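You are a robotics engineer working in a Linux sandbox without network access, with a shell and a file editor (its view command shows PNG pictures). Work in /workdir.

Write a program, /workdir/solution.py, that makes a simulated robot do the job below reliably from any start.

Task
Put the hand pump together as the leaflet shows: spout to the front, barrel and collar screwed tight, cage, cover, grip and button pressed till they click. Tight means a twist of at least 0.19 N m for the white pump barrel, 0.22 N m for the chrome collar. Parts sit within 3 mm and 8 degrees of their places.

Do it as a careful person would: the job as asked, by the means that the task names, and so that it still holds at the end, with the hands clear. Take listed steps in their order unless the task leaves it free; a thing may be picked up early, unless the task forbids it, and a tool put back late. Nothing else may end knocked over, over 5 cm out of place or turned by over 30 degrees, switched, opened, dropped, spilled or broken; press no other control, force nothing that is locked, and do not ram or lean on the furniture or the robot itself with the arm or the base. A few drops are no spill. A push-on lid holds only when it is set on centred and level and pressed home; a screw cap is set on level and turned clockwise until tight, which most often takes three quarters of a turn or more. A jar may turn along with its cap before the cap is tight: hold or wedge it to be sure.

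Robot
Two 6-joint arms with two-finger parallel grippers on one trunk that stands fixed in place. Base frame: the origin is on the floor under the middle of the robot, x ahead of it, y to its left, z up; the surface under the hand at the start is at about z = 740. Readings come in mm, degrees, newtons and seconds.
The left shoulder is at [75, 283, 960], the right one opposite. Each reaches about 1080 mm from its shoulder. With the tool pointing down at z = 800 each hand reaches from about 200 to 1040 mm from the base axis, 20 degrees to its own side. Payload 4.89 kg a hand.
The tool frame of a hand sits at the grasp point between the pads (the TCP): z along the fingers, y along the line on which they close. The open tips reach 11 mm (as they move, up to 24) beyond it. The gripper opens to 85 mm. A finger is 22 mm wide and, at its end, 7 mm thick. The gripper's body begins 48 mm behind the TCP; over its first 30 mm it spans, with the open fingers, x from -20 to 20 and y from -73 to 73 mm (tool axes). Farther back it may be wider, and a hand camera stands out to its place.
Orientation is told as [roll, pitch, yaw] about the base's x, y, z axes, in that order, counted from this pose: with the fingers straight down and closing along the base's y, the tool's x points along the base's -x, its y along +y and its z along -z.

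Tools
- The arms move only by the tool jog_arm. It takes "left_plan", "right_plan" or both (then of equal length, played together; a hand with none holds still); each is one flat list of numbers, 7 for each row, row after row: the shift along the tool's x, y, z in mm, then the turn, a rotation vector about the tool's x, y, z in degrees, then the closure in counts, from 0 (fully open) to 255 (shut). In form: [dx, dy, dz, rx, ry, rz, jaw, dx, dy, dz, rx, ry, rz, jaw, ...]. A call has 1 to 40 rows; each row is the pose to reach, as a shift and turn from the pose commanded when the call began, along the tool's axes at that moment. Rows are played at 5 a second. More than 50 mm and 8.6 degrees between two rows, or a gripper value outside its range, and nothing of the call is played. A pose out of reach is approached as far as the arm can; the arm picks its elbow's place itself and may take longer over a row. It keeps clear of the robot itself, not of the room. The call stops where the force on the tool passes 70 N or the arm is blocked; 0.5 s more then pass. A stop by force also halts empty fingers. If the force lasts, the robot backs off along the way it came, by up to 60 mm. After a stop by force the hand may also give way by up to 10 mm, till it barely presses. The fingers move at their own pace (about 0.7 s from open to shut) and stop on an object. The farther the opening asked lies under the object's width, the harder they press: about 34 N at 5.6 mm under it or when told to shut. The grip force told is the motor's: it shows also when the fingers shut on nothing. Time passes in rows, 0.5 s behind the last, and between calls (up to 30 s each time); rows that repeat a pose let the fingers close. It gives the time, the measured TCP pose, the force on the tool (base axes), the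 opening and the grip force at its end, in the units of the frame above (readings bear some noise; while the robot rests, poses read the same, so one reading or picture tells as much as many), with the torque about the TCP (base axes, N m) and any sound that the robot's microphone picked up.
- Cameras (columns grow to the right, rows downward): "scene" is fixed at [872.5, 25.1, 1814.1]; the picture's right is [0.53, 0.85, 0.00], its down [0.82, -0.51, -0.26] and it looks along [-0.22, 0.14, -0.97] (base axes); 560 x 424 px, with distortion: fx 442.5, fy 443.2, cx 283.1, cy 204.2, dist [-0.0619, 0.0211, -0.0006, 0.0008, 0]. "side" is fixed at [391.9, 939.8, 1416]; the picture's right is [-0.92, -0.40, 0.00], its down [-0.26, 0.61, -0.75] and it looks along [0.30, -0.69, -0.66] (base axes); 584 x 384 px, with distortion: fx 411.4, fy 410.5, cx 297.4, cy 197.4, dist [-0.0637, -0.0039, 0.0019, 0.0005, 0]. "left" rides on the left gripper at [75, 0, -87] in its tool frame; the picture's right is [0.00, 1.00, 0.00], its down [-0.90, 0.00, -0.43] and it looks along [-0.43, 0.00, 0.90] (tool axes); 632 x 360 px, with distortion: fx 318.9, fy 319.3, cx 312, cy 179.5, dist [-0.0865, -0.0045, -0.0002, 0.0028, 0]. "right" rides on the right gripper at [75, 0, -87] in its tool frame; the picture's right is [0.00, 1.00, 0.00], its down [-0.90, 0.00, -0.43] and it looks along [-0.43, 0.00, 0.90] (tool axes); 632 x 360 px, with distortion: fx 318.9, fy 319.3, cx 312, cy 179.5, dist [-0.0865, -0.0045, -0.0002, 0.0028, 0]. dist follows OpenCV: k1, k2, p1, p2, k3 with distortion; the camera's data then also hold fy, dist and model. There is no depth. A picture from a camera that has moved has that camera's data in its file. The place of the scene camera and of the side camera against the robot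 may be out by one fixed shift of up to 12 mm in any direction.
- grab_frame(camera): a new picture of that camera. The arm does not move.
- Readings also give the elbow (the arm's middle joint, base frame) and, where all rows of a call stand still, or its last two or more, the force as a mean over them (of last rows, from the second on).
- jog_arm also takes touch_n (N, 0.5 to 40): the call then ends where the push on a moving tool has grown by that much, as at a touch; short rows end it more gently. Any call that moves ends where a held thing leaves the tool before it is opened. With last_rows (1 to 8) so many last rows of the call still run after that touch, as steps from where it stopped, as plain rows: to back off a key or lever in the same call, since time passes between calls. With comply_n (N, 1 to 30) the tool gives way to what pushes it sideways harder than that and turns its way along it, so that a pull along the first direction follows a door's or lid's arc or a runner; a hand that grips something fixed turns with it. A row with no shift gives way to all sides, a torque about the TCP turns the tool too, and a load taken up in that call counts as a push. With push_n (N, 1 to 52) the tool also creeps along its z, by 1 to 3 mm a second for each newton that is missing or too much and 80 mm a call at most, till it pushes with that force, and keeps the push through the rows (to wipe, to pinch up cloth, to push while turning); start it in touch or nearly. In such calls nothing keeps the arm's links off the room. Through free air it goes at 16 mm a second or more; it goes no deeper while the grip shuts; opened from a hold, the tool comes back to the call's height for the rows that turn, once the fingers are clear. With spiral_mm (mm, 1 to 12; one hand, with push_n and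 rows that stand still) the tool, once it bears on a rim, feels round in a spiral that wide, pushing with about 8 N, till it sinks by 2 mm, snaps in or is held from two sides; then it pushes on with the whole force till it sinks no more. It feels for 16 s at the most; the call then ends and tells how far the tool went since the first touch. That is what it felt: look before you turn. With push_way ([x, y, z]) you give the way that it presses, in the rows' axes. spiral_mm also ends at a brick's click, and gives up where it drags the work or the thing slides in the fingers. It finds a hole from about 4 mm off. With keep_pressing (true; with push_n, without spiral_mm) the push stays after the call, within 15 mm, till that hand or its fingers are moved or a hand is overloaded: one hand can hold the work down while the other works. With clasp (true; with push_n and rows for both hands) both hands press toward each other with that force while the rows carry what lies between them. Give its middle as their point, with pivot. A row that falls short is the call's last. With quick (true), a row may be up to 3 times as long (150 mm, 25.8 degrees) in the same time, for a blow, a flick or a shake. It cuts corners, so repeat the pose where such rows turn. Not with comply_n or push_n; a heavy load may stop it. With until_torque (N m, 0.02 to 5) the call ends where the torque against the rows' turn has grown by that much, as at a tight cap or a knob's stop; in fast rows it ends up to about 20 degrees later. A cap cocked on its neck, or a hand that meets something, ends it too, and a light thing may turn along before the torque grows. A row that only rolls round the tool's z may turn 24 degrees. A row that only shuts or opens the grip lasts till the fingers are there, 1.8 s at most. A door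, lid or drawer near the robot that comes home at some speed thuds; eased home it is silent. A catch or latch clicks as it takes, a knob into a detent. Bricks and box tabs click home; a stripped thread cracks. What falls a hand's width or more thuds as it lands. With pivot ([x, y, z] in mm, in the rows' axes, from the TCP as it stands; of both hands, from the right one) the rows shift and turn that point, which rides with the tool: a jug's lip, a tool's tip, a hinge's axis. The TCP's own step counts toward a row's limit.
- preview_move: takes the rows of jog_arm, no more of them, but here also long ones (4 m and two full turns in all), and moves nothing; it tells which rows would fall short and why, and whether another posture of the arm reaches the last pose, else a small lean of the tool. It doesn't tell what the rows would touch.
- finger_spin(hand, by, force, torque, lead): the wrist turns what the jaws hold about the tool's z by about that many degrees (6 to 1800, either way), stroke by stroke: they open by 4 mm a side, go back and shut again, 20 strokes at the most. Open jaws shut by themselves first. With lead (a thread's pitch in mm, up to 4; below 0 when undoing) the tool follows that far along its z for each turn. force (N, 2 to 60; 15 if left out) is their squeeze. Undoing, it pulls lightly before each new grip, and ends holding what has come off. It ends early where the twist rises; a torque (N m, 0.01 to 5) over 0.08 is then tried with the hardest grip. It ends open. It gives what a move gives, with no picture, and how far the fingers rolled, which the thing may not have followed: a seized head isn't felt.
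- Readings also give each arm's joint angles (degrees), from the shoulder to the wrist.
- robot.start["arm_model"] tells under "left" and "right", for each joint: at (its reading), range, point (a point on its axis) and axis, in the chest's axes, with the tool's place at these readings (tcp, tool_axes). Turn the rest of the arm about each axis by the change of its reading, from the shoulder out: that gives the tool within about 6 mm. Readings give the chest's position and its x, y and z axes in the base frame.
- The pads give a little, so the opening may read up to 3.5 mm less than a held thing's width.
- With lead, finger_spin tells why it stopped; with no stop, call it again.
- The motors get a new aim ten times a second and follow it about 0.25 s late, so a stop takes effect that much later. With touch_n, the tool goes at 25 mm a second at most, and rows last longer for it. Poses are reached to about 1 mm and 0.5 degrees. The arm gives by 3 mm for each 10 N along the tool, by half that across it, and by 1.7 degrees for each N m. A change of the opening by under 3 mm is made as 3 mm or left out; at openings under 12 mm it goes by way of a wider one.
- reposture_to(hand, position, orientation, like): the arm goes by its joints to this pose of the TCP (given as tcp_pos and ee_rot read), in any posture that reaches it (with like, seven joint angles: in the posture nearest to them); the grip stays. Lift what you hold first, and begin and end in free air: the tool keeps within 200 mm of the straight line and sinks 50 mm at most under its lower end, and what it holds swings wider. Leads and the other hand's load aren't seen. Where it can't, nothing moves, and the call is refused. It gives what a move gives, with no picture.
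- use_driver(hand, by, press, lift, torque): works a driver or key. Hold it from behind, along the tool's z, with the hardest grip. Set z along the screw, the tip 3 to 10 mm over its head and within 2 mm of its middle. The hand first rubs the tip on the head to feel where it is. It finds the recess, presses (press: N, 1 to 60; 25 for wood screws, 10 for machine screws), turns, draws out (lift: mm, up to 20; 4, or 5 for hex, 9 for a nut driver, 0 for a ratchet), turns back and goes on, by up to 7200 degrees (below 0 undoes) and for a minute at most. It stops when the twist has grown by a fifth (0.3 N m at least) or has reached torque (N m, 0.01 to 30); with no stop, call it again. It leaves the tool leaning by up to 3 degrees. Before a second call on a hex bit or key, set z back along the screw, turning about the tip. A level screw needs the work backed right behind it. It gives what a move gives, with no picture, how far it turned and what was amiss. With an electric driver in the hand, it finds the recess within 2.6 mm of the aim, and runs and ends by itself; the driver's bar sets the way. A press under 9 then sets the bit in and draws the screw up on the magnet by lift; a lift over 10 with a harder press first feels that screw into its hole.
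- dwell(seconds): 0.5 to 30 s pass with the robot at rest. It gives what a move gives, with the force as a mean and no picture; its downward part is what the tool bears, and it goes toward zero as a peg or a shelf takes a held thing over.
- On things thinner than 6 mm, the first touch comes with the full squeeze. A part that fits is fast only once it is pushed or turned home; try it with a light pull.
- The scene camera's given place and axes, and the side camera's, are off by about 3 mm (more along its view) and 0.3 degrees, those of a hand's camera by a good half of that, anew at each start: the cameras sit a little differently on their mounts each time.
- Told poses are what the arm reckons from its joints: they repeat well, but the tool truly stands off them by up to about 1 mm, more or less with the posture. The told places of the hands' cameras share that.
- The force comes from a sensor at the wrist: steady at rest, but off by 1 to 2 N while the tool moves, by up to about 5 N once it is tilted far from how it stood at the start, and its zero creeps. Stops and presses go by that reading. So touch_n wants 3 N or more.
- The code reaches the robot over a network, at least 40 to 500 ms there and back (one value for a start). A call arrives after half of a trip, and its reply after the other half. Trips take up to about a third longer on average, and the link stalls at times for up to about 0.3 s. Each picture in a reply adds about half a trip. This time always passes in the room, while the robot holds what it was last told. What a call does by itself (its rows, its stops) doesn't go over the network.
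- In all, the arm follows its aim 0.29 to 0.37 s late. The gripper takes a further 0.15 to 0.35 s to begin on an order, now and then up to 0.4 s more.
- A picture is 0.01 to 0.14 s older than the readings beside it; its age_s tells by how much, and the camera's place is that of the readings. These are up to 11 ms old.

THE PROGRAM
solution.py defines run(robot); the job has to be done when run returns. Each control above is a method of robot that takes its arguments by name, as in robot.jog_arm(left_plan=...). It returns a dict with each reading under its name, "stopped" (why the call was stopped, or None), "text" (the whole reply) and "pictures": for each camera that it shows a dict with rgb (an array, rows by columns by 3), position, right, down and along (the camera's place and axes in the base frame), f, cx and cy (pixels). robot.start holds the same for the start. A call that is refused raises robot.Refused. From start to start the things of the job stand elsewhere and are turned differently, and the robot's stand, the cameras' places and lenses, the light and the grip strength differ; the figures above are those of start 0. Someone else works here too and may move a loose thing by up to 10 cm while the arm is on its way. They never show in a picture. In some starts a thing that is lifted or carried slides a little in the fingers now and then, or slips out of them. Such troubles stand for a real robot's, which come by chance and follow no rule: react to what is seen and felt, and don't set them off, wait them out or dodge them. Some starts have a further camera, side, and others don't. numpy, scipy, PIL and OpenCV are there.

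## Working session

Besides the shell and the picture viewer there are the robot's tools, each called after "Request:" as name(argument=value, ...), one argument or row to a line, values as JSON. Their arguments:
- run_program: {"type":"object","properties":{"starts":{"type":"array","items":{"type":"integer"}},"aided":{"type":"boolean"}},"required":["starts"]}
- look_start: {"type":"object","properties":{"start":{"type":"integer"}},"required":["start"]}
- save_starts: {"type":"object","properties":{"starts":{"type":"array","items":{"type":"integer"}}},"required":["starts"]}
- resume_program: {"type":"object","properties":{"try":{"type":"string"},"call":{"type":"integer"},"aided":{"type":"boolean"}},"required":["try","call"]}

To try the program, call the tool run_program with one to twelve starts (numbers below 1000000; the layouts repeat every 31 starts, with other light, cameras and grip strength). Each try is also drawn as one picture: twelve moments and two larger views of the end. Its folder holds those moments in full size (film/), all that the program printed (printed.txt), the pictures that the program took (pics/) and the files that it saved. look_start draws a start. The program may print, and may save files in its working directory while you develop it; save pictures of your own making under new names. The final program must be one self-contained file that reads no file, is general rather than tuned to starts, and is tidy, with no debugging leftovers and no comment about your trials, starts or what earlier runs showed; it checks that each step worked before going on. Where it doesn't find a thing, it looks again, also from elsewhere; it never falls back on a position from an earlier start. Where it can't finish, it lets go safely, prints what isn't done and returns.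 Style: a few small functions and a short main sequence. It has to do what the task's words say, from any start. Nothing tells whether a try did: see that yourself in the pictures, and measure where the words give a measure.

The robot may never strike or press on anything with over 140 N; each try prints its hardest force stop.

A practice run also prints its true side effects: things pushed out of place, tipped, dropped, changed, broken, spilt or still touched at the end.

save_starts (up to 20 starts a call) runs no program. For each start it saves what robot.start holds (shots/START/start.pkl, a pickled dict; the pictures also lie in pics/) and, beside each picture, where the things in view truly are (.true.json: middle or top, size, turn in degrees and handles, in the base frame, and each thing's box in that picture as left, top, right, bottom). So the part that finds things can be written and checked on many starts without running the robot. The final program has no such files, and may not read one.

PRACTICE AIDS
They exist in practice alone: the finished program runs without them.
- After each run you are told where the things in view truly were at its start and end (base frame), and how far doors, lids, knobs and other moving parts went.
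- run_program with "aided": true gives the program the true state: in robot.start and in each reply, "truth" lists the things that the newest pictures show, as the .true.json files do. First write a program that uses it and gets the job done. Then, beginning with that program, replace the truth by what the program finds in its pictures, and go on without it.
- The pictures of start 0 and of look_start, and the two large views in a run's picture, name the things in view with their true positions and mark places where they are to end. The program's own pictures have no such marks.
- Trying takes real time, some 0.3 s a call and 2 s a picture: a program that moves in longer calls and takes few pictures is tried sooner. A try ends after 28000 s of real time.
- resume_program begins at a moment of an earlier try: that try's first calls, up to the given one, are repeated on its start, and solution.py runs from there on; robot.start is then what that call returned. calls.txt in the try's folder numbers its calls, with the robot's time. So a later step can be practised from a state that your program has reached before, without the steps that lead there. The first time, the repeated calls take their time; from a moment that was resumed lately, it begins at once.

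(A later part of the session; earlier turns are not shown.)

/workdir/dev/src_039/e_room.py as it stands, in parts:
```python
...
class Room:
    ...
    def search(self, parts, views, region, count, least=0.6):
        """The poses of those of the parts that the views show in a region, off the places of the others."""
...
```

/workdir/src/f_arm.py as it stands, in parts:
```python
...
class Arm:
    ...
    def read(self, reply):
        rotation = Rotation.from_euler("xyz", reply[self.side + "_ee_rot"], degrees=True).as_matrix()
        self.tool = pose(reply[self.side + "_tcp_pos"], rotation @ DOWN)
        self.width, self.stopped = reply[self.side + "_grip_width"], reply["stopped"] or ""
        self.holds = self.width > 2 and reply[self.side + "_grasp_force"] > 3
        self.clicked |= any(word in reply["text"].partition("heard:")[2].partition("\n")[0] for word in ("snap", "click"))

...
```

View /workdir/runs/040_start131/film.png

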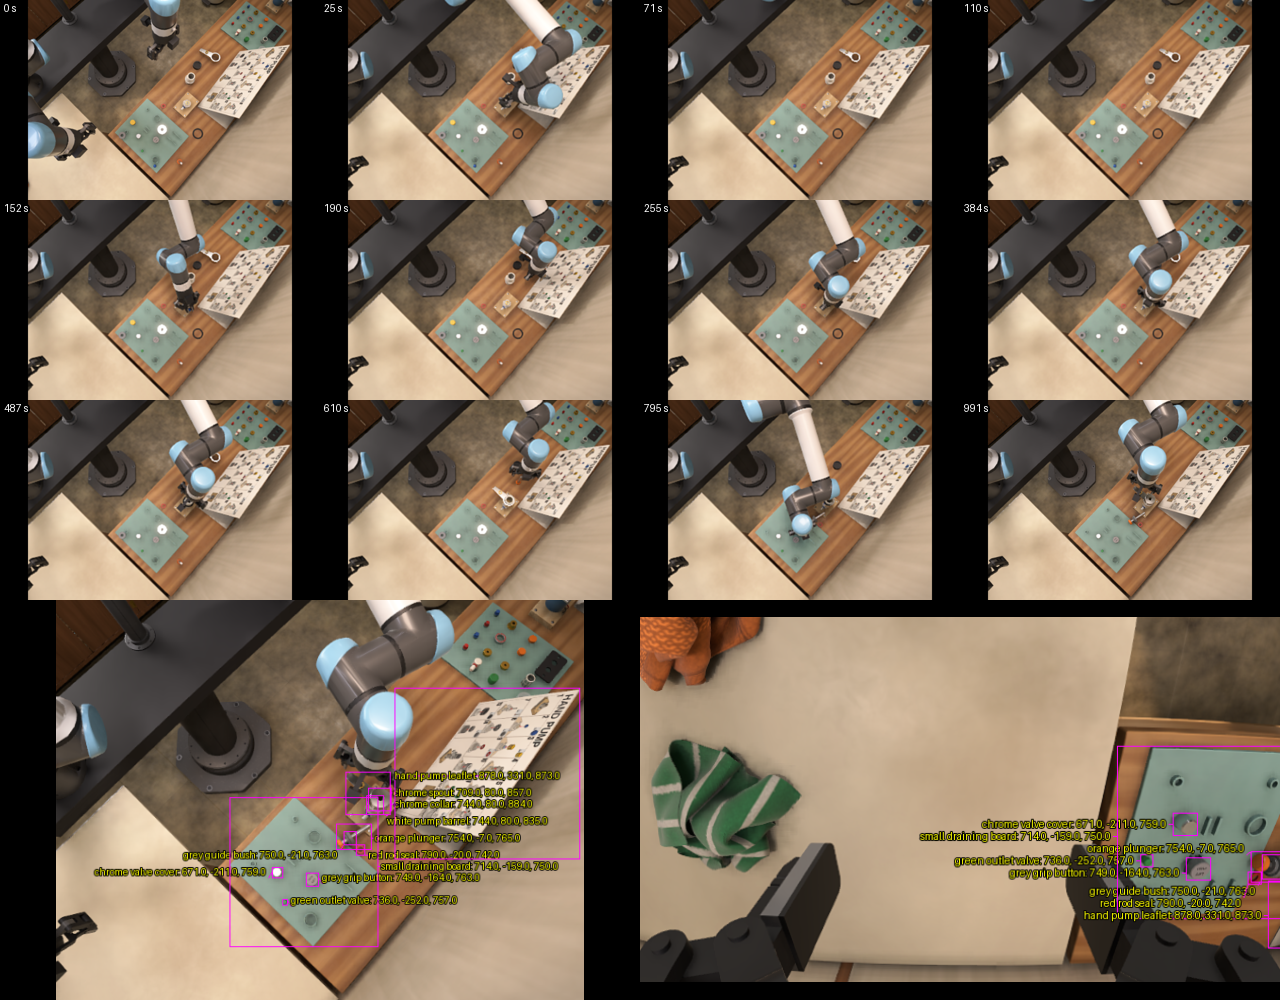

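```bash
cd /workdir; python3 - <<'E'
import glob,re
for r in sorted(glob.glob('runs/0[34][023789]_*/log.txt')+glob.glob('runs/02[89]_*/log.txt')):
    L=open(r).read().split('\n'); out=[]
    for i,l in enumerate(L):
        if 'seated seal' in l:
            s=l.split('seated seal')[1].strip(); j=i
            seq=[]
            while j<len(L) and 'PUSHED' not in L[j]:
                m=re.search(r"touch_n': 7\} \[.*? (\S+) *\] \[.*w (\S+) (\S+)",L[j]) or re.search(r"push_n.*?\[.*? (\S+) *\] \[.*w (\S+) (\S+)",L[j])
                if m: seq.append(('P' if 'push_n' in L[j] else '')+'%s/%s'%(m[1].split()[-1],m[3]))
                j+=1
            out.append(s+' '+' '.join(seq)+' -> '+(L[j].split()[4] if j<len(L) else ''))
    if out: print(r[5:-8],' || '.join(out))
E
grep -h "TW" runs/040*/log.txt | cut -d' ' -f4- ; grep "spout yaw" runs/040*/log.txt | cut -c6-80
```

```text
028_start0 [ 0.1 -0.4 29.7] 918.2/(left -> -0.1
028_start1 [-0.2  0.3 25.8] 918.1/(left -> -0.2
028_start2 [ 0.6 -0.2 29.7] 917.7/(left -> -0.6
028_start3 [-0.5  0.2 28.5] 917.4/(left -> -0.9
028_start7 [ 0.7 -0.1 27.8] 918.4/(left -> 0.1
029_start12 [-0.6  0.3 24.3] 918.6/(left -> 0.3
029_start13 [ 0.9 -0.2 29.9] 918.3/(left -> 0.0
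029_start17 [ 0.2  0.3 28.2] 918.3/(left -> 0.0
029_start8 [-0.3 -0.3 29.4] 918.2/(left -> -0.1
029_start9 [ 0.3  0.1 28.8] 918.3/(left -> 0.0
032_start11 [ 0.2 -0.3 30. ] 918.4/(left -> 0.1
032_start15 [ 0.3 -0.  29.6] 919.1/(left -> 0.8
032_start16 [ 0.3 -0.1 29.5] 918.3/(left -> 0.0
032_start4 [-0.3 -0.2 28.8] 918.5/(left -> 0.2
032_start5 [-0.1 -0.  28.5] 918.4/(left -> 0.1
032_start6 [-0.   0.1 30.3] 945.8/(left 918.7/(left -> 0.4
033_start18 [ 0.1 -0.3 28.4] 918.1/(left -> -0.2
033_start20 [-0.5 -0.3 28.2] 917.5/(left -> -0.8
033_start21 [-0.1 -0.1 28.8] 918.7/(left -> 0.4
033_start22 [-0.  -0.5 30.3] 918.4/(left -> 0.1
033_start24 [ 0.1 -0.1 28.9] 918.5/(left -> 0.2
033_start25 [ 0.3 -0.2 30.1] 917.8/(left -> -0.5
033_start26 [ 0.2 -0.1 28.3] 918.9/(left -> 0.6
037_start103 [-0.1  0.3 32.8] 918.4/(left -> 0.1
037_start107 [ 0.4 -0.1 29.8] 918.3/(left -> 0.0
037_start112 [-0.1 -0.  30. ] 918.2/(left -> -0.1
037_start120 [ 0.4 -1.2 30.5] 918.2/(left -> -0.1
037_start121 [ 0.2 -0.3 29. ] 918.5/(left -> 0.2
037_start122 [-0.6 -0.1 29. ] 918.2/(left -> -0.1
037_start123 [-0.2 -0.4 29.9] 918.2/(left -> -0.1
037_start24 [ 0.4 -0.2 28.5] 918.2/(left -> -0.1
038_start124 [ 0.1 -0.2 30.1] 917.5/(left -> -0.8
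038_start125 [ 0.2  0.7 29.8] 917.5/(left -> -0.8
038_start126 [ 0.4 -0.1 28.6] 918.6/(left -> 0.3
038_start127 [ 0.2 -0.4 30. ] 918.2/(left -> -0.1
038_start131 [ 0.7 -0.4 29. ] 918.2/(left -> -0.1
038_start137 [ 0.   0.1 29. ] 918.2/(left -> -0.1
040_start1012 [ 0.8  0.  29.1] 918.7/(left -> 0.4
040_start1015 [ 0.1 -0.3 30.1] 917.9/(left -> -0.4
040_start1018 [-0.1 -0.2 29.6] 918.4/(left -> 0.1
040_start126 [ 0.2  0.2 -0.1] 918.5/(left -> 0.2
040_start131 [ 0.  -0.2 30.2] 928.6/(left 920./(left 916./3.2 -> -2.3
040_start24 [-0.2 -0.1 28.2] 918.2/(left -> -0.1
barrel before 3
barrel spun True -94
barrel grip -0.01 -94 -0.7:0.34:-95 -1.8:0.33:-96 -2.5:0.63:-96 open -96
collar before -96/26/-89
collar spun True -96/-83/-89
collar grip -0.01 -96/-83/-89 -0.5:0.30:-96/-83/-89 -2.0:0.22:-96/-83/-89 -3.5:0.09:-96/-83/-89 -4.6:0.06:-96/-83/-89 -6.0:0.04:-96/-83/-89 -6.4:0.34:-96/-83/-89 -7.5:0.54:-96/-83/-90 open -96/-83/-89
barrel before -4
barrel spun True -102
barrel grip 0.01 -102 -0.1:0.61:-102 open -102
collar before -102/26/-90
collar spun True -102/-86/-90
collar grip -0.01 -102/-86/-90 -0.4:0.49:-102/-87/-90 open -102/-86/-90
barrel before 145
barrel spun True 43
barrel grip 0.00 43 -0.1:0.58:43 open 43
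collar before 43/135/-90
collar spun True 43/-103/-90
collar grip 0.02 43/-103/-90 -0.4:0.61:43/-104/-91 open 43/-104/-91
barrel before -9
barrel spun True -110
barrel grip 0.01 -110 -0.9:0.35:-111 -1.9:0.35:-111 -3.5:0.21:-111 -4.1:0.51:-111 open -111
collar before -111/46/-89
collar spun True -110/-72/-89
collar grip 0.01 -110/-72/-89 -0.8:0.41:-111/-73/-89 open -111/-73/-89
barrel before 32
barrel spun True -68
barrel grip 0.00 -68 -0.5:0.44:-69 -0.8:0.96:-69 open -69
collar before -69/-136/-90
collar spun True -69/100/-90
collar grip -0.01 -69/100/-90 -1.0:-0.01:-69/100/-90 -2.0:-0.03:-69/100/-90 -2.6:0.39:-69/100/-90 -3.5:0.57:-69/100/-90 open -69/100/-90
barrel before -11
barrel spun True -112
barrel grip 0.00 -112 -0.4:0.33:-112 -1.7:0.31:-112 -3.2:0.29:-112 -4.2:0.27:-112 -5.2:0.31:-112 -6.1:0.65:-112 open -112
collar before -112/25/-89
collar spun True -112/-86/-89
collar grip -0.01 -112/-86/-89 -0.2:0.41:-112/-86/-89 open -112/-86/-89
040_start1012/log.txt:[332 875s] spout yaw -1.6 seat [688.9 279.5 838.8] -9
040_start1012/log.txt:[345 908s] spout yaw 0.1 seat [689.1 279.6 838.9] -89
040_start1012/log.txt:[379 971s] spout yaw 0.0 seat [689.2 279.7 838.8] -89
040_start1015/log.txt:[317 828s] spout yaw -2.3 seat [689.1 282.1 839.1] -9
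040_start1015/log.txt:[330 858s] spout yaw -0.3 seat [688.5 280.9 839.2] -9
040_start1015/log.txt:[352 915s] spout yaw -0.4 seat [688.4 280.9 839. ] -9
040_start1018/log.txt:[366 1020s] spout yaw -0.7 seat [738.6 280.1 838.5] -
040_start1018/log.txt:[388 1093s] spout yaw -0.9 seat [739.1 279.9 839. ] -
040_start126/log.txt:[383 1104s] spout yaw -1.2 seat [738.7  80.  838.8] -9
040_start126/log.txt:[395 1132s] spout yaw -0.1 seat [738.8  79.7 838.9] -8
040_start126/log.txt:[416 1188s] spout yaw -0.2 seat [738.9  79.7 838.7] -8
040_start131/log.txt:[334 900s] spout yaw -3.3 seat [689.5  81.8 838.9] -92
040_start131/log.txt:[347 931s] spout yaw -0.4 seat [688.7  79.7 838.9] -90
040_start131/log.txt:[375 991s] spout yaw -0.7 seat [688.8  79.9 838.9] -90
040_start24/log.txt:[378 1030s] spout yaw -1.9 seat [739.4 180.5 839. ] -91
040_start24/log.txt:[391 1062s] spout yaw 0.2 seat [739.1 179.2 838.9] -89.
040_start24/log.txt:[412 1117s] spout yaw 0.1 seat [739.3 179.3 838.5] -89.
```

```bash
cd /workdir; ls; ls src dev; wc -l src/*; cat src/h_job.py
```

```text
dev
pics
runs
shots
solution.py
src
start0
dev:
att.py
base0.py
brief.sh
build.py
byp.sh
cal0.pkl
crops.py
data.py
dbg_close.py
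debug.py
ed.py
ev_close.py
ev_gasket.py
ev_hold.py
ev_survey.py
final_039.py
fit0.py
lib.py
mkrooms.py
mock.py
mocklib.py
over.py
par.sh
quick.py
rooms
show.py
src_028
src_031
src_032
src_037
src_038
src_039
survey_test.py
t_gasket.py
t_look.py
t_spout.py
t_torque.py
t_twist.py
tcrops.py
truth.py
viz.py

src:
a_shapes.py
b_models.py
c_vision.py
d_find.py
e_room.py
f_arm.py
g_plan.py
h_job.py
z_main.py
  217 src/a_shapes.py
   84 src/b_models.py
  207 src/c_vision.py
  285 src/d_find.py
  148 src/e_room.py
  197 src/f_arm.py
  138 src/g_plan.py
  345 src/h_job.py
   37 src/z_main.py
 1658 total


# ---------------------------------------------------------------- looking round

SURVEY = {"right": [(690, -100, 1080, 25.5), (690, -260, 1080, 25.5), (760, -260, 1060, 0), (760, -100, 1060, 0)],
          "left": [(690, y, 1080, 25.5) for y in (560, 400, 240, 80)] + [(725, 80, 1127, 0), (725, 240, 1127, 0)]}


def survey(arms, aside=0):
    """Looks over the whole table with both hand cameras and notes what stands where."""
    views = []
    for arm in arms[::-1]:
        own = []
        for x, y, z, pitch in SURVEY[arm.side]:
            R = about("y", pitch) @ DOWN
            arm.travel(arm.raised(pose([x, y + aside, z] - R @ CAMERA[:3, 3], R), 0, 0), OPEN)
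            own.append(arm.look())
        arm.camera.balance(own)
        views += own
    arms[0].room.study(views)
    return views


def sight_in(arm, shape, T, point):
    """Looks at a point of a thing from all round, which fixes both the thing's pose and the camera's place on the hand."""
    views = []
    for yaw, height in ((0, 75), (-70, 55), (-145, 85), (0, 125), (70, 85), (145, 55)):
        tools = pose(carry(T, point) + np.outer(height + np.arange(0, 80, 10), UP), about("z", yaw) @ DOWN)
        usable = (arm.reach(tools) > 0) & (arm.clearance(tools, OPEN, horizon=15) > 12)
        if usable.any():
            arm.travel(tools[usable.argmax()], OPEN)
            views.append(arm.look())
    if len(views) > 2:
        T, = calibrate([shape], [centre_camera(shape, T, views)], views, (4, 3, 2, 2, 2))
    if len(views) < 3 or edge_support(shape, T, views) < 0.3:
        raise Trouble(f"the {arm.side} camera can't be sighted in")
    return T


def get_bearings(arms):
    """Finds everything, and fixes the cameras' places and the pump's axis."""
    (left, right), room = arms, arms[0].room
    views = survey(arms)
    room.base = sight_in(left, BASE, room.base, 45 * UP)
    sight_in(right, BOARD, room.board, BOARD.corners.min(0) + 20 * UP)
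    room.study(views)


def look_at(arms, part, back, point=None):
    """Three views of the place where a part was last seen."""
    point = carry(arms[0].room.parts[part], part.shape.middle if point is None else point)
    for arm in sorted(arms, key=lambda arm: norm(point[:2] - arm.pan[:2]) - 150 * arm.sign - 1e3 * arm.sign * (point[2] > 820)):
        views = []
        while len(views) < 3 and (T := vantage(arm, point, part, views, back)) is not None:
            arm.travel(T, OPEN)
            views.append(arm.look())
        if views:
            return views
    raise Trouble(f"no camera gets near the {part.name}")


def locate(arms, part):
    """Finds a loose part afresh: where it was, then farther round, then on the whole table."""
    room = arms[0].room
    for aside in (0, 0, 60, -50, 30, -25):
        if part not in room.parts:
            survey(arms, aside)
        if part in room.parts:
            views = look_at(arms, part, 70)
            if room.inspect(part, views):
                room.review(views)
                return views
            views += look_at(arms, part, 170)
            region = room.around(part, 160)
            del room.parts[part]
            room.parts.update(room.search([part], views, region, 4))
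    raise Lost(f"the {part.name} is nowhere to be seen")


def sight_spout(arms):
    """Measures how the spout is turned on the barrel, and where its valve seat is."""
    room = arms[0].room
    views = look_at(arms, SPOUT, 70, [SPOUT_SEAT, 0, 36])
    hiding = [(part.shape, room.parts[part]) for part in room.fitted if part is not SPOUT]
    starts = room.home(SPOUT) @ pose([0, 0, 0], about("z", np.arange(-21, 21.1, 3)))
    fits = [fit(SPOUT.shape, T, views, (1, 1, 0.5, 0.01, 0.01, 3), hiding=hiding) for T in starts]
    T = max(fits, key=lambda T: edge_support(SPOUT.shape, T, views, hiding))
    room.parts[SPOUT] = fit(Shape(SPOUT.shape.bodies[1]), T, views, (1, 1, 0.3, 0.01, 0.01, 0.01), (2, 2), hiding=hiding)
    return departure(T, room.home(SPOUT))[5]


# ---------------------------------------------------------------- handling

def pick(arm, part, grasp, there, views):
    """Takes a part and lifts it; views are those that showed where it lies."""
    room, T = arm.room, arm.room.parts[part]
    room.failed_grasps.append(T @ grasp)
    arm.travel(backed(T @ grasp, HOVER), opening_for(part))
    if views:
        views = [arm.look()] + [view for view in views if view.camera is arm.camera]
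        T = fit(part.shape, T, views, (2, 2, 0.01, 0.01, 0.01, 2), (4, 3, 2, 2))
        if edge_support(part.shape, T, views[:1]) < 0.32:
            raise Trouble(f"the {part.name} is no longer where it was")
    goal = T @ grasp
    arm.slide(backed(goal, 25))
    arm.feel(shifted(goal, -2 * part.thin * UP), 1.5 + 2.5 * part.thin, 4, 9)
    if norm(arm.tool[:3, 3] - goal[:3, 3]) > 3.5:
        raise Trouble(f"the fingers met something on their way to the {part.name}")
    arm.grip(max(part.width - 8, 0))
    if not arm.holds or not -2.5 - 4.7 * (part is SEAL) < arm.width - part.width < 2.5:
        raise Trouble(f"the fingers did not get the {part.name}")
    off = departure(np.linalg.inv(arm.tool) @ T, np.linalg.inv(grasp)) * [part is not GASKET, 0, 1, 0, 1, 1]
    arm.load = part, nudge(np.linalg.inv(there), off, np.linalg.inv(there)[:3, 3])
    if not room.threaded(part):
        arm.slide(shifted(arm.aim, LIFT * UP))
    room.failed_grasps.clear()


def check_hold(arm):
    """Looks whether the part has slid in the fingers, and notes how it lies in them now. The gasket swings in its pinch."""
    (part, held), view = arm.load, arm.look()
    T = arm.tool @ held
    if part is GASKET:
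        axes = T[:3, :3]
        slides, spread = grid(np.arange(-7.5, 8, 2.5), [0], (-2, 0, 2)) @ axes.T, (2, 0.7, 1, 4, 4, 0.1)
    else:
        across = unit(np.cross(arm.tool[:3, 1], UP))
        axes = np.c_[across, arm.tool[:3, 1], np.cross(across, arm.tool[:3, 1])]
        slides, spread = np.outer((0, 3, 6, 9), -UP), (0.3, 0.3, 1.5, 0.5, 3, 1)
    fits = [fit(part.shape, shifted(T, slid), [view], spread, (5, 4, 3, 2), axes) for slid in slides]
    scores = [edge_support(part.shape, U, [view]) - 0.006 * norm(slid) * (part is not GASKET) for slid, U in zip(slides, fits)]
    U = fits[np.argmax(scores)]
    if max(scores) > 0.3 and norm(carry(U, part.shape.corners) - carry(T, part.shape.corners)).max() > 2 * (part is not GASKET):
        arm.load = part, np.linalg.inv(arm.tool) @ U


def tool_for(arm, place):
    return place @ np.linalg.inv(arm.load[1])


def release(arm):
    part, held = arm.load
    arm.room.parts[part], arm.load = arm.tool @ held, None
    arm.grip(opening_for(part) - 3)
    arm.slide(backed(arm.aim, HOVER - 10))


def set_down(arm, place):
    arm.travel(tool_for(arm, shifted(place, LIFT * UP)))
    check_hold(arm)
    arm.slide(tool_for(arm, shifted(place, 14 * UP)))
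    arm.feel(tool_for(arm, shifted(place, -4 * UP)), 6, 4, 9)
    release(arm)


def landing(room, part):
    """The pose at which a part is let go. The gasket, held by its wall, is hooked over the barrel's top."""
    if part is not GASKET:
        return room.home(part)
    T = shifted(room.home(part), (room.entry(part) + 1 - room.home(part)[2, 3]) * UP)
    return nudge(T, np.r_[0, 0, 0, 6 * T[:3, 0]], carry(T, [0, GASKET_WALL, 0]))


def fetch(arms, part):
    """Gets a part into the left hand, upright; if it lies amiss or too far off, it is moved first."""
    left, room = arms[0], arms[0].room
    for _ in range(6):
        views = [] if room.standoff(part) < np.inf else locate(arms, part)
        if tilt(room.parts[part]) < 1:
            way = plan(left, part, fitting_grasps(part), landing(room, part)[None], 0)[1]
            if way:
                return pick(left, part, *way[:2], views)
        move(arms, part, views)
    raise Trouble(f"the {part.name} can't be brought upright")


def make_room(arms):
    """Moves the parts aside that the growing pump would hem in."""
    room = arms[0].room
    for part in PARTS[PARTS.index(GASKET):]:
        if part in room.parts and room.crowded(carry(room.parts[part], part.shape.middle)[:2]):
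            move(arms, part, locate(arms, part))


def move(arms, part, views):
    """Puts a part on a free spot: upright in the left arm's reach, or a step nearer to that."""
    best = (-np.inf, None, None)
    for option in plan_move(arms, part):
        best = max(best, option, key=lambda o: o[0])
        if best[0] > 0:
            break
    if best[1] is None:
        raise Trouble(f"there is no way to take the {part.name}")
    _, arm, (grasp, there, place) = best
    pick(arm, part, grasp, there, views)
    set_down(arm, place)


# ---------------------------------------------------------------- fitting

SEATED = 2.4


def seat(arm, part):
    """Lowers the held part onto the pump as far as it goes; where it meets a rim, it tries a little aside."""
    room = arm.room
    place = landing(room, part)
    over = room.entry(part) - place[2, 3] + 5 * (part is GASKET)
    arm.travel(tool_for(arm, shifted(place, (over + 22) * UP)))
    check_hold(arm)
    for radius, way in [(0, 0), *itertools.product((1.4, 2.8), (0, 180, 60, 240, 120, 300))]:
        goal = tool_for(arm, shifted(place, about("z", float(way))[:, 0] * radius))
        arm.slide(shifted(goal, (over + 5) * UP))
        arm.feel(shifted(goal, -4 * UP), 4 + part.proud)
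        if (arm.tool @ arm.load[1])[2, 3] < room.home(part)[2, 3] + part.proud:
            return
        arm.slide(shifted(goal, (over + 8) * UP), touch=15)
        if arm.stopped:
            return
    raise Trouble(f"the {part.name} does not go on")


def from_above(T, height, opening, yaw=0.0):
    """The tool pose that has the finger tips at a height on the axis of a pose."""
    return pose(T[:3, 3] + (height + tip_reach(opening)) * UP, about("z", yaw) @ DOWN)


def screw(arm, part, by):
    """Turns a part on its thread by some degrees at most, lets go of it, and tells whether it got tight."""
    arm.room.parts[part], arm.load = arm.room.home(part), None
    arm.order(arm.robot.finger_spin, hand=arm.side, by=by, force=30, torque=part.twist, lead=2)
    arm.aim, arm.opening, tight = arm.tool, arm.width, "rose to the torque" in arm.stopped
    arm.slide(backed(arm.aim, HOVER - 10))
    return tight


def tighten(arm, part):
    """Turns a part until its twist is reached; the barrel, which has to bear the collar's twist, once more with a new grip."""
    grasp = from_above(arm.room.home(part), part.tips, part.width)
    for _ in range(2 if part is BARREL else 1):
        arm.travel(backed(grasp, HOVER), opening_for(part) + 6)
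        arm.feel(grasp, 2, step=9)
        if norm(arm.tool[:3, 3] - grasp[:3, 3]) > 4 or not screw(arm, part, 720):
            raise Trouble(f"the {part.name} does not get tight")


def centre_gasket(arm):
    """Shuts the fingers round the barrel's top from two sides, so that a gasket which hangs there drops down."""
    home, height = arm.room.home(BARREL), BARREL.shape.height
    for yaw in (0.0, 90.0):
        arm.travel(from_above(home, height + 20, OPEN, yaw), OPEN)
        arm.feel(from_above(home, height - 6, OPEN, yaw), 2, step=9)
        arm.grip(55)
        arm.grip(OPEN)


def press(arm, part, yaw):
    """Pushes on a part with the finger tips, until it clicks if it should, and tells how high it then stands."""
    home = arm.room.home(part)
    down = from_above(home, part.top, part.straddle, yaw)
    start = max(arm.room.entry(part) - home[2, 3] + 3, 12) if part.straddle else 12
    arm.travel(shifted(down, (start + 12) * UP), part.straddle)
    arm.slide(shifted(down, start * UP))
    arm.feel(shifted(down, -5 * UP), 6.5, 7)
    for force in (22, 36, 50) if part.clicks else () if part.twist or part is GASKET else (15,):
        height = arm.tool[2, 3] - down[2, 3]
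        if -SEATED < height < part.proud and (not arm.clicked if part.clicks else height > 1.5):
            arm.play(np.array([arm.aim] * 8), push_n=force)
            arm.slide(shifted(down, (height + 5) * UP))
            arm.feel(shifted(down, -5 * UP), 6.5, 7)
    height = arm.tool[2, 3] - down[2, 3]
    arm.slide(shifted(down, (start + 12) * UP))
    return height


def push_home(arm, part):
    """Pushes a part down, a ring that hangs askew from several sides, and notes where it then is."""
    room, home = arm.room, arm.room.home(part)
    room.parts[part] = home
    if part is GASKET:
        centre_gasket(arm)
    for yaw in (0.0, 45.0, -45.0, 90.0) if part.thin else (0.0,):
        height = press(arm, part, yaw)
        if height < SEATED:
            break
    room.parts[part] = shifted(home, height * UP)
    if height < -SEATED:
        room.drop(part)


def install(arms, part):
    """Fits one part and checks that it is home. One that was left on the pump is felt for first."""
    left, room = arms[0], arms[0].room
    if room.standoff(part) < np.inf:
        push_home(left, part)
    if room.standoff(part) > SEATED:
        fetch(arms, part)
        if not room.threaded(part):
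            seat(left, part)
        if part.twist:
            screw(left, part, 980)
        else:
            release(left)
        push_home(left, part)
    if room.standoff(part) > SEATED:
        raise Trouble(f"the {part.name} is not on its seat")
    if part.clicks and not left.clicked:
        raise Trouble(f"the {part.name} has not clicked")
    room.parts[part], left.clicked = room.home(part), False
    room.fitted.append(part)


def true_spout(arms):
    """Turns the spout back to the front if the collar has dragged it along."""
    left, room = arms[0], arms[0].room
    for tolerance in (1, 1.2, 2, 3):
        if abs(sight_spout(arms)) < tolerance:
            return
        grasps = pose([82, 0, 14 + tip_reach(20)], about("z", [0.0, 180]) @ DOWN)
        grasp = grasps[np.argmax(ease(left, SPOUT, room.parts[SPOUT] @ grasps, 34))]
        left.travel(backed(room.parts[SPOUT] @ grasp, HOVER), 34)
        left.feel(room.parts[SPOUT] @ grasp, 2)
        left.grip(18)
        left.slide(room.home(SPOUT) @ grasp)
        left.grip(34)
        left.slide(backed(left.aim, HOVER))
    raise Trouble("the spout does not point to the front")


def recover(arm):
    """Gets a hand away from where it is, and sets down what it holds."""
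    if arm.load:
        part, held = arm.load
        arm.slide(shifted(arm.aim, HOVER * UP))
        spots = arm.room.spots(part, [arm])
        if not len(spots):
            raise Trouble(f"there is no free place for the {part.name}")
        places, worth = next(resting_places(part, spots, True, arm.pan))
        load, arm.load = arm.load, None
        worth = worth + ease(arm, part, places @ np.linalg.inv(held), opening_for(part))
        arm.load = load
        set_down(arm, places[worth.argmax()])
    elif arm.clearance(arm.aim[None], arm.width, horizon=16)[0] < 15:
        arm.grip(min(max(arm.opening, arm.width) + 8, OPEN))
        arm.slide(backed(arm.aim, HOVER - 10))
```

```bash
cd /workdir; cat src/f_arm.py; cat src/z_main.py; cat dev/t_twist.py; cat dev/build.py
```

```text
# ---------------------------------------------------------------- the arms

OPEN, UPPER_ARM, FOREARM = 85.0, 425.0, 392.2
HAND = np.array([(0, 0, -88, 44), (0, 0, -135, 45), (0, 0, -185, 48), (75, 0, -87, 32), (45, 0, -112, 32)], float)


@functools.cache
def finger_points(width):
    bodies = fingers(width).bodies
    return np.vstack([b.corners for b in bodies]
                     + [line for k, b in enumerate(bodies) for line, _ in b.outline(None, 5 if k < 2 else 18, ())])


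class Arm:
    """An arm: aim is the pose it was told, tool the pose it reads, and load the part it holds with its pose in the tool."""

    def __init__(self, robot, side, room):
        self.robot, self.side, self.room, self.camera = robot, side, room, Camera()
        self.sign = 1 if side == "left" else -1
        self.pan = np.array([60.0, 420.0 * self.sign, robot.start["chest position"][2]])
        self.rest = pose([520, 540 * self.sign, 1060], DOWN)
        self.opening, self.load, self.clicked, self.other = OPEN, None, False, None
        self.read(robot.start)
        self.aim = self.tool

    def read(self, reply):
        rotation = Rotation.from_euler("xyz", reply[self.side + "_ee_rot"], degrees=True).as_matrix()
        self.tool = pose(reply[self.side + "_tcp_pos"], rotation @ DOWN)
        self.width, self.stopped = reply[self.side + "_grip_width"], reply["stopped"] or ""
        self.holds = self.width > 2 and reply[self.side + "_grasp_force"] > 3
        self.clicked |= any(word in reply["text"].partition("heard:")[2].partition("\n")[0] for word in ("snap", "click"))

    def order(self, control, **arguments):
        try:
            self.read(control(**arguments))
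        except self.robot.Refused as refusal:
            raise Trouble(f"the robot refused: {refusal}") from None

    def wrist(self, position, axis):
        """The direction from which the last joint counts, and the places of the wrist's three joints."""
        last = position - 242 * axis
        x, y = np.moveaxis((last - self.pan)[..., :2], -1, 0)
        heading = np.arctan2(y, x) + self.sign * np.arcsin(np.minimum(134 / np.hypot(x, y), 1))
        side = np.stack([-np.sin(heading), np.cos(heading), 0 * heading], -1)
        zero = unit(np.cross(side, axis))
        return zero, np.stack([last, last + 99.7 * zero, last + 99.7 * zero + 134 * self.sign * side], -2)

    def spin(self, T):
        """The angle of the last joint."""
        zero = self.wrist(T[..., :3, 3], T[..., :3, 2])[0]
        return np.degrees(np.arctan2(-np.sum(zero * T[..., :3, 1], -1), np.sum(zero * T[..., :3, 0], -1)))

    def reach(self, T):
        """How much reach is left at a pose; below 0 if the arm can't get there."""
        left = UPPER_ARM + FOREARM - 5 - norm(self.wrist(T[..., :3, 3], T[..., :3, 2])[1][..., 2, :] - self.pan)
        return np.where((abs(self.spin(T)) < 169) & (tilt(T) > 123), left, -1)

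    def balls(self, T):
        """The middles and radii of balls round the hand's body, the wrist and the forearm."""
        joints = self.wrist(T[..., :3, 3], T[..., :3, 2])[1]
        back, far = unit(self.pan - joints[..., 2:, :]), norm(self.pan - joints[..., 2:, :])[..., None]
        cosine = np.clip((far ** 2 + FOREARM ** 2 - UPPER_ARM ** 2) / (2 * FOREARM * far), -1, 1)
        way = cosine * back + np.sqrt(1 - cosine ** 2) * unit(UP - back * back[..., 2:])
        forearm = joints[..., 2:, :] + np.arange(0, 211, 70)[:, None] * way
        return np.concatenate([carry(T, HAND[:, :3]), joints[..., :2, :], forearm], -2), np.r_[HAND[:, 3], 55, 55, [72] * 4]

    def clearance(self, T, width, without=(), horizon=8):
        """How far the arm and its load stay from the room at a stack of poses."""
        points = finger_points(round(width))
        if self.load:
            part, held = self.load
            points, without = np.vstack([points, carry(held, part.shape.skin[0][:120])]), [part]
        middles, radii = self.balls(T)
        body = self.room.distance(middles, radii.max() + horizon, without) - radii
        return np.minimum(self.room.distance(carry(T, points), horizon, without).min(-1), body.min(-1))

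    def leg(self, a, b, fineness=1):
        """Poses a row apart from a to b, with the last joint turning the way that its range allows."""
        def between(t):
            position, axis = (np.outer(1 - t, a[:3, k]) + np.outer(t, b[:3, k]) for k in (3, 2))
            axis, spin = unit(axis), np.radians(np.interp(t, (0, 1), (self.spin(a), self.spin(b))))[:, None]
            zero = self.wrist(position, axis)[0]
            x = np.cos(spin) * zero + np.sin(spin) * np.cross(axis, zero)
            return pose(position, np.stack([x, np.cross(axis, x), axis], -1))

        rough = Rotation.from_matrix(between(np.linspace(0, 1, 13))[:, :3, :3])
        turned = 12 * np.degrees((rough[1:] * rough[:-1].inv()).magnitude().max())
        stride = 46 if not self.load else 9 if self.load[0] is BALL else 18
        rows = int(max(norm(b[:3, 3] - a[:3, 3]) / stride, turned / 7.8)) + 1
        return between(np.linspace(0, 1, rows * fineness + 1)[1:])

    def raised(self, T, height, pull):
        """A pose lifted to a height and drawn in toward the shoulder, as far as asked or as its reach needs."""
        inward = unit((self.pan - T[:3, 3]) * [1, 1, 0])
        options = shifted(T, UP * max(height - T[2, 3], 0) + np.outer(np.arange(pull, 300, 10), inward))
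        return options[np.argmax(self.reach(options) > 3)]

    def route(self, goal, width):
        """The shortest way to a pose that keeps off the room: up, across and down."""
        hang = carry(self.load[1], self.load[0].shape.corners)[:, 2].max() if self.load else 0
        heights = TABLE + max(hang, 24) + np.arange(65 if self.load else 115, 330, 25)
        near = norm(goal[:2, 3] - self.aim[:2, 3]) < 45
        best, least = None, np.inf
        for back, height, pull in itertools.product((0, 70), [0] * bool(near) + list(heights), (0, 90)):
            if back and best:
                break
            out, over = backed(self.aim, back), backed(goal, back)
            keys = [self.aim, out, self.raised(out, height, pull), self.raised(over, height, pull), over, goal]
            legs = [(a, b) for a, b in itertools.pairwise(keys) if not np.allclose(a, b)] or [(goal, goal)]
            path = np.concatenate([self.leg(a, b, 2 if self.load else 3) for a, b in legs])
            if len(path) < least and self.reach(path[3:]).min(initial=0) >= 0:
                gaps = self.clearance(path, width, horizon=16)
                cost = len(path) + np.sum(np.maximum(15 - gaps, 0) ** 2) / 6
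                if cost < least and gaps.min() > min(gaps[0], 1.5) - 0.5:
                    best, least = legs, cost
        if best is None:
            raise Trouble(f"there is no free way for the {self.side} arm")
        path = np.concatenate([rows for a, b in best for rows in (self.leg(a, b), b[None])] + [goal[None]])
        return self.lowered(path, width) if self.load else path

    def lowered(self, path, width):
        """A way made to run as low as the room allows, so that the load can't fall far."""
        (part, held), keys = self.load, np.concatenate([self.aim[None], path])
        spare = carry(keys @ held, part.shape.corners)[..., 2].min(1) - TABLE - 45
        sinks = np.minimum.outer(spare.clip(0), np.arange(0, 200, 10))
        options = shifted(keys[:, None], -sinks[..., None] * UP)
        free = (self.clearance(options, width, horizon=20) > 19) & (self.reach(options) > 0)
        lowest = keys[:, 2, 3] - np.max(sinks * np.cumprod(free, 1), 1)
        lowest[[0, -1]] = keys[[0, -1], 2, 3]
        heights = np.max(lowest - 2 * norm(keys[:, None, :2, 3] - keys[:, :2, 3]), 1)
        keys = shifted(keys, np.outer(np.minimum(heights - keys[:, 2, 3], 0), UP))
        low = np.concatenate([self.leg(a, b) for a, b in itertools.pairwise(keys) if not np.allclose(a, b)] + [path[-2:]])
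        gaps = [self.clearance(way, width, horizon=12).min() for way in (low, path)]
        return low if gaps[0] >= gaps[1] - 0.5 else path

    def play(self, path, **options):
        """Runs through poses until they end or the robot stops."""
        while len(path):
            steps = np.linalg.inv(self.aim) @ path[:40]
            turns = Rotation.from_matrix(steps[:, :3, :3]).as_rotvec(degrees=True)
            count = max(1, np.argmin(np.append((norm(turns) < 170) & (norm(np.diff(turns, axis=0, prepend=0)) < 8.5), False)))
            rows = np.c_[steps[:count, :3, 3], turns[:count], np.full(count, np.clip((85.3 - self.opening) / 0.335, 0, 255))]
            self.order(self.robot.jog_arm, **{self.side + "_plan": rows.ravel().tolist()}, **options)
            self.follow(path[count - 1])
            if self.load and ("left the tool" in self.stopped or not self.holds):
                part, held = self.load
                self.room.parts[part], self.load = self.tool @ held, None
                if self.room.standoff(part) == np.inf:
                    self.room.drop(part)
                raise Trouble(f"the {part.name} slipped out of the fingers")
            path = path[:0] if self.stopped else path[count:]

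    def follow(self, goal):
        """Keeps track of the pose that the arm was told, which its readings only scatter round."""
        if "row's line" in self.stopped:
            way = unit(goal[:3, 3] - self.aim[:3, 3])
            goal = pose(self.aim[:3, 3] + way * (way @ (self.tool[:3, 3] - self.aim[:3, 3])), goal[:3, :3])
        off = departure(self.tool, goal)
        adrift = norm(off[:3]) > 2 or norm(off[3:]) > 2 or "now the measured" in self.stopped
        self.aim = self.tool if adrift else nudge(goal, off * (0 if self.stopped else 0.25), goal[:3, 3])

    def travel(self, goal, opening=None):
        """Goes to a pose through free air, once the other arm is out of the way."""
        if goal is not self.rest and norm(self.other.aim[:3, 3] - self.other.rest[:3, 3]) > 10:
            self.other.travel(self.other.rest)
        path = self.route(goal, self.width if opening is None else opening)
        self.opening = self.opening if opening is None else opening
        self.play(path)
        if self.stopped or norm(self.tool[:3, 3] - goal[:3, 3]) > 5:
            raise Trouble(f"the {self.side} arm did not get where it should: {self.stopped}")

    def slide(self, goal, touch=None, step=9.0):
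        """Goes straight to a pose; with a touch force it feels its way, and slowly at the end."""
        way = departure(goal, self.aim)
        length = max(norm(way[:3]), 0.1)
        stride = min(15 if self.load else 30, 7 * length / (norm(way[3:]) + 0.1))
        marks = np.r_[0:8:2.5, 10:length:step] if touch else np.r_[0, 0:length:stride]
        path = np.array([nudge(self.aim, way * (1 - mark / length), self.aim[:3, 3]) for mark in marks[marks < length][::-1]])
        self.play(path, **({"touch_n": touch} if touch else {}))

    def feel(self, goal, least, touch=5, step=3.5):
        """Feels its way toward a pose; a touch more than the least distance short of it is made sure of."""
        for _ in range(3):
            before = self.tool
            self.slide(goal, touch, step)
            if norm(self.tool[:3, 3] - goal[:3, 3]) < least or norm(self.tool[:3, 3] - before[:3, 3]) < 1.5:
                break

    def grip(self, opening):
        self.opening = opening
        self.play(self.aim[None])

    def look(self):
        picture = self.robot.grab_frame(camera=self.side)["pictures"][self.side]
        return self.room.hide(View(picture, self.camera, self.tool, self.width))


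def persist(arms, step, *what):
    """Tries a step again after trouble, a few times."""
    for left in range(5, -1, -1):
        try:
            return step(*what)
        except Trouble as trouble:
            print(trouble)
            for arm in arms:
                with contextlib.suppress(Trouble):
                    recover(arm)
            if not left:
                raise


def run(robot):
    room = Room()
    left, right = arms = [Arm(robot, side, room) for side in ("left", "right")]
    left.other, right.other = right, left
    try:
        persist(arms, get_bearings, arms)
        persist(arms, make_room, arms)
        for part in PARTS:
            if part is VALVE:
                persist(arms, sight_spout, arms)
            persist(arms, install, arms, part)
            if part is COLLAR:
                persist(arms, true_spout, arms)
            if part.twist:
                persist(arms, tighten, left, part)
        print("The pump is put together.")
    except (Trouble, Lost) as trouble:
        print(f"Stopped: {trouble}. Not done:", ", ".join(part.name for part in PARTS if part not in room.fitted))
    for arm in arms:
        with contextlib.suppress(Trouble):
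            arm.travel(arm.rest)
def _peek(arm):
    arm.robot.grab_frame(camera='left'); t=_S['truth']
    return '/'.join('%.0f'%t[k]['yaw'] for k in (('barrel','collar','spout') if COLLAR in arm.room.fitted else ('barrel',)))
def _read(self, reply, _f=Arm.read):
    _f(self, reply); self.tz = reply[self.side+'_ft_torque'][2]
Arm.read=_read
def tighten(arm, part):
    grasp = from_above(arm.room.home(part), part.tips, part.width)
    arm.travel(backed(grasp, HOVER), opening_for(part) + 6)
    _say('TW', part.name, 'before', _peek(arm))
    arm.feel(grasp, 2, step=9)
    ok = screw(arm, part, 720)
    _say('TW', part.name, 'spun', ok, _peek(arm))
    arm.travel(backed(grasp, HOVER), opening_for(part) + 6)
    arm.feel(grasp, 2, step=9)
    zero = arm.tz
    arm.grip(part.width - 14); y0=arm.tool
    line = ['grip %.2f %s' % (arm.tz - zero, _peek(arm))]
    for k in range(24):
        arm.play((arm.aim @ pose([0, 0, 0], about('z', 1.2)))[None])
        line.append('%.1f:%.2f:%s' % (departure(arm.tool, y0)[5], arm.tz - zero, _peek(arm)))
        if abs(arm.tz - zero) > (0.5 if part is BARREL else 0.4): break
    arm.grip(opening_for(part) + 6)
    _say('TW', part.name, *line, 'open', _peek(arm))
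    arm.slide(backed(arm.aim, HOVER - 10))
    if part is COLLAR:
        sight_spout([arm, arm.other]); raise SystemExit
import sys,glob,pickle,base64,zlib
s=''.join(open(f).read() for f in sorted(glob.glob('/workdir/src/*.py')))
for extra in sys.argv[1:]:
    if '@' in extra:   # try@call : resume state
        t,n=extra.split('@'); d=pickle.load(open(f'/workdir/runs/{t}/rec.pkl','rb'))['snaps'][int(n)]
        s+='\nRESUME=%r\n'%base64.b64encode(zlib.compress(pickle.dumps((int(n),d)))).decode()
    else: s+='\n\n'+(open(f'/workdir/dev/{extra}.py').read() if '=' not in extra else extra+'\n')
open('/workdir/solution.py','w').write(s); compile(s,'solution.py','exec'); print(len(s.split('\n')),'lines')
```

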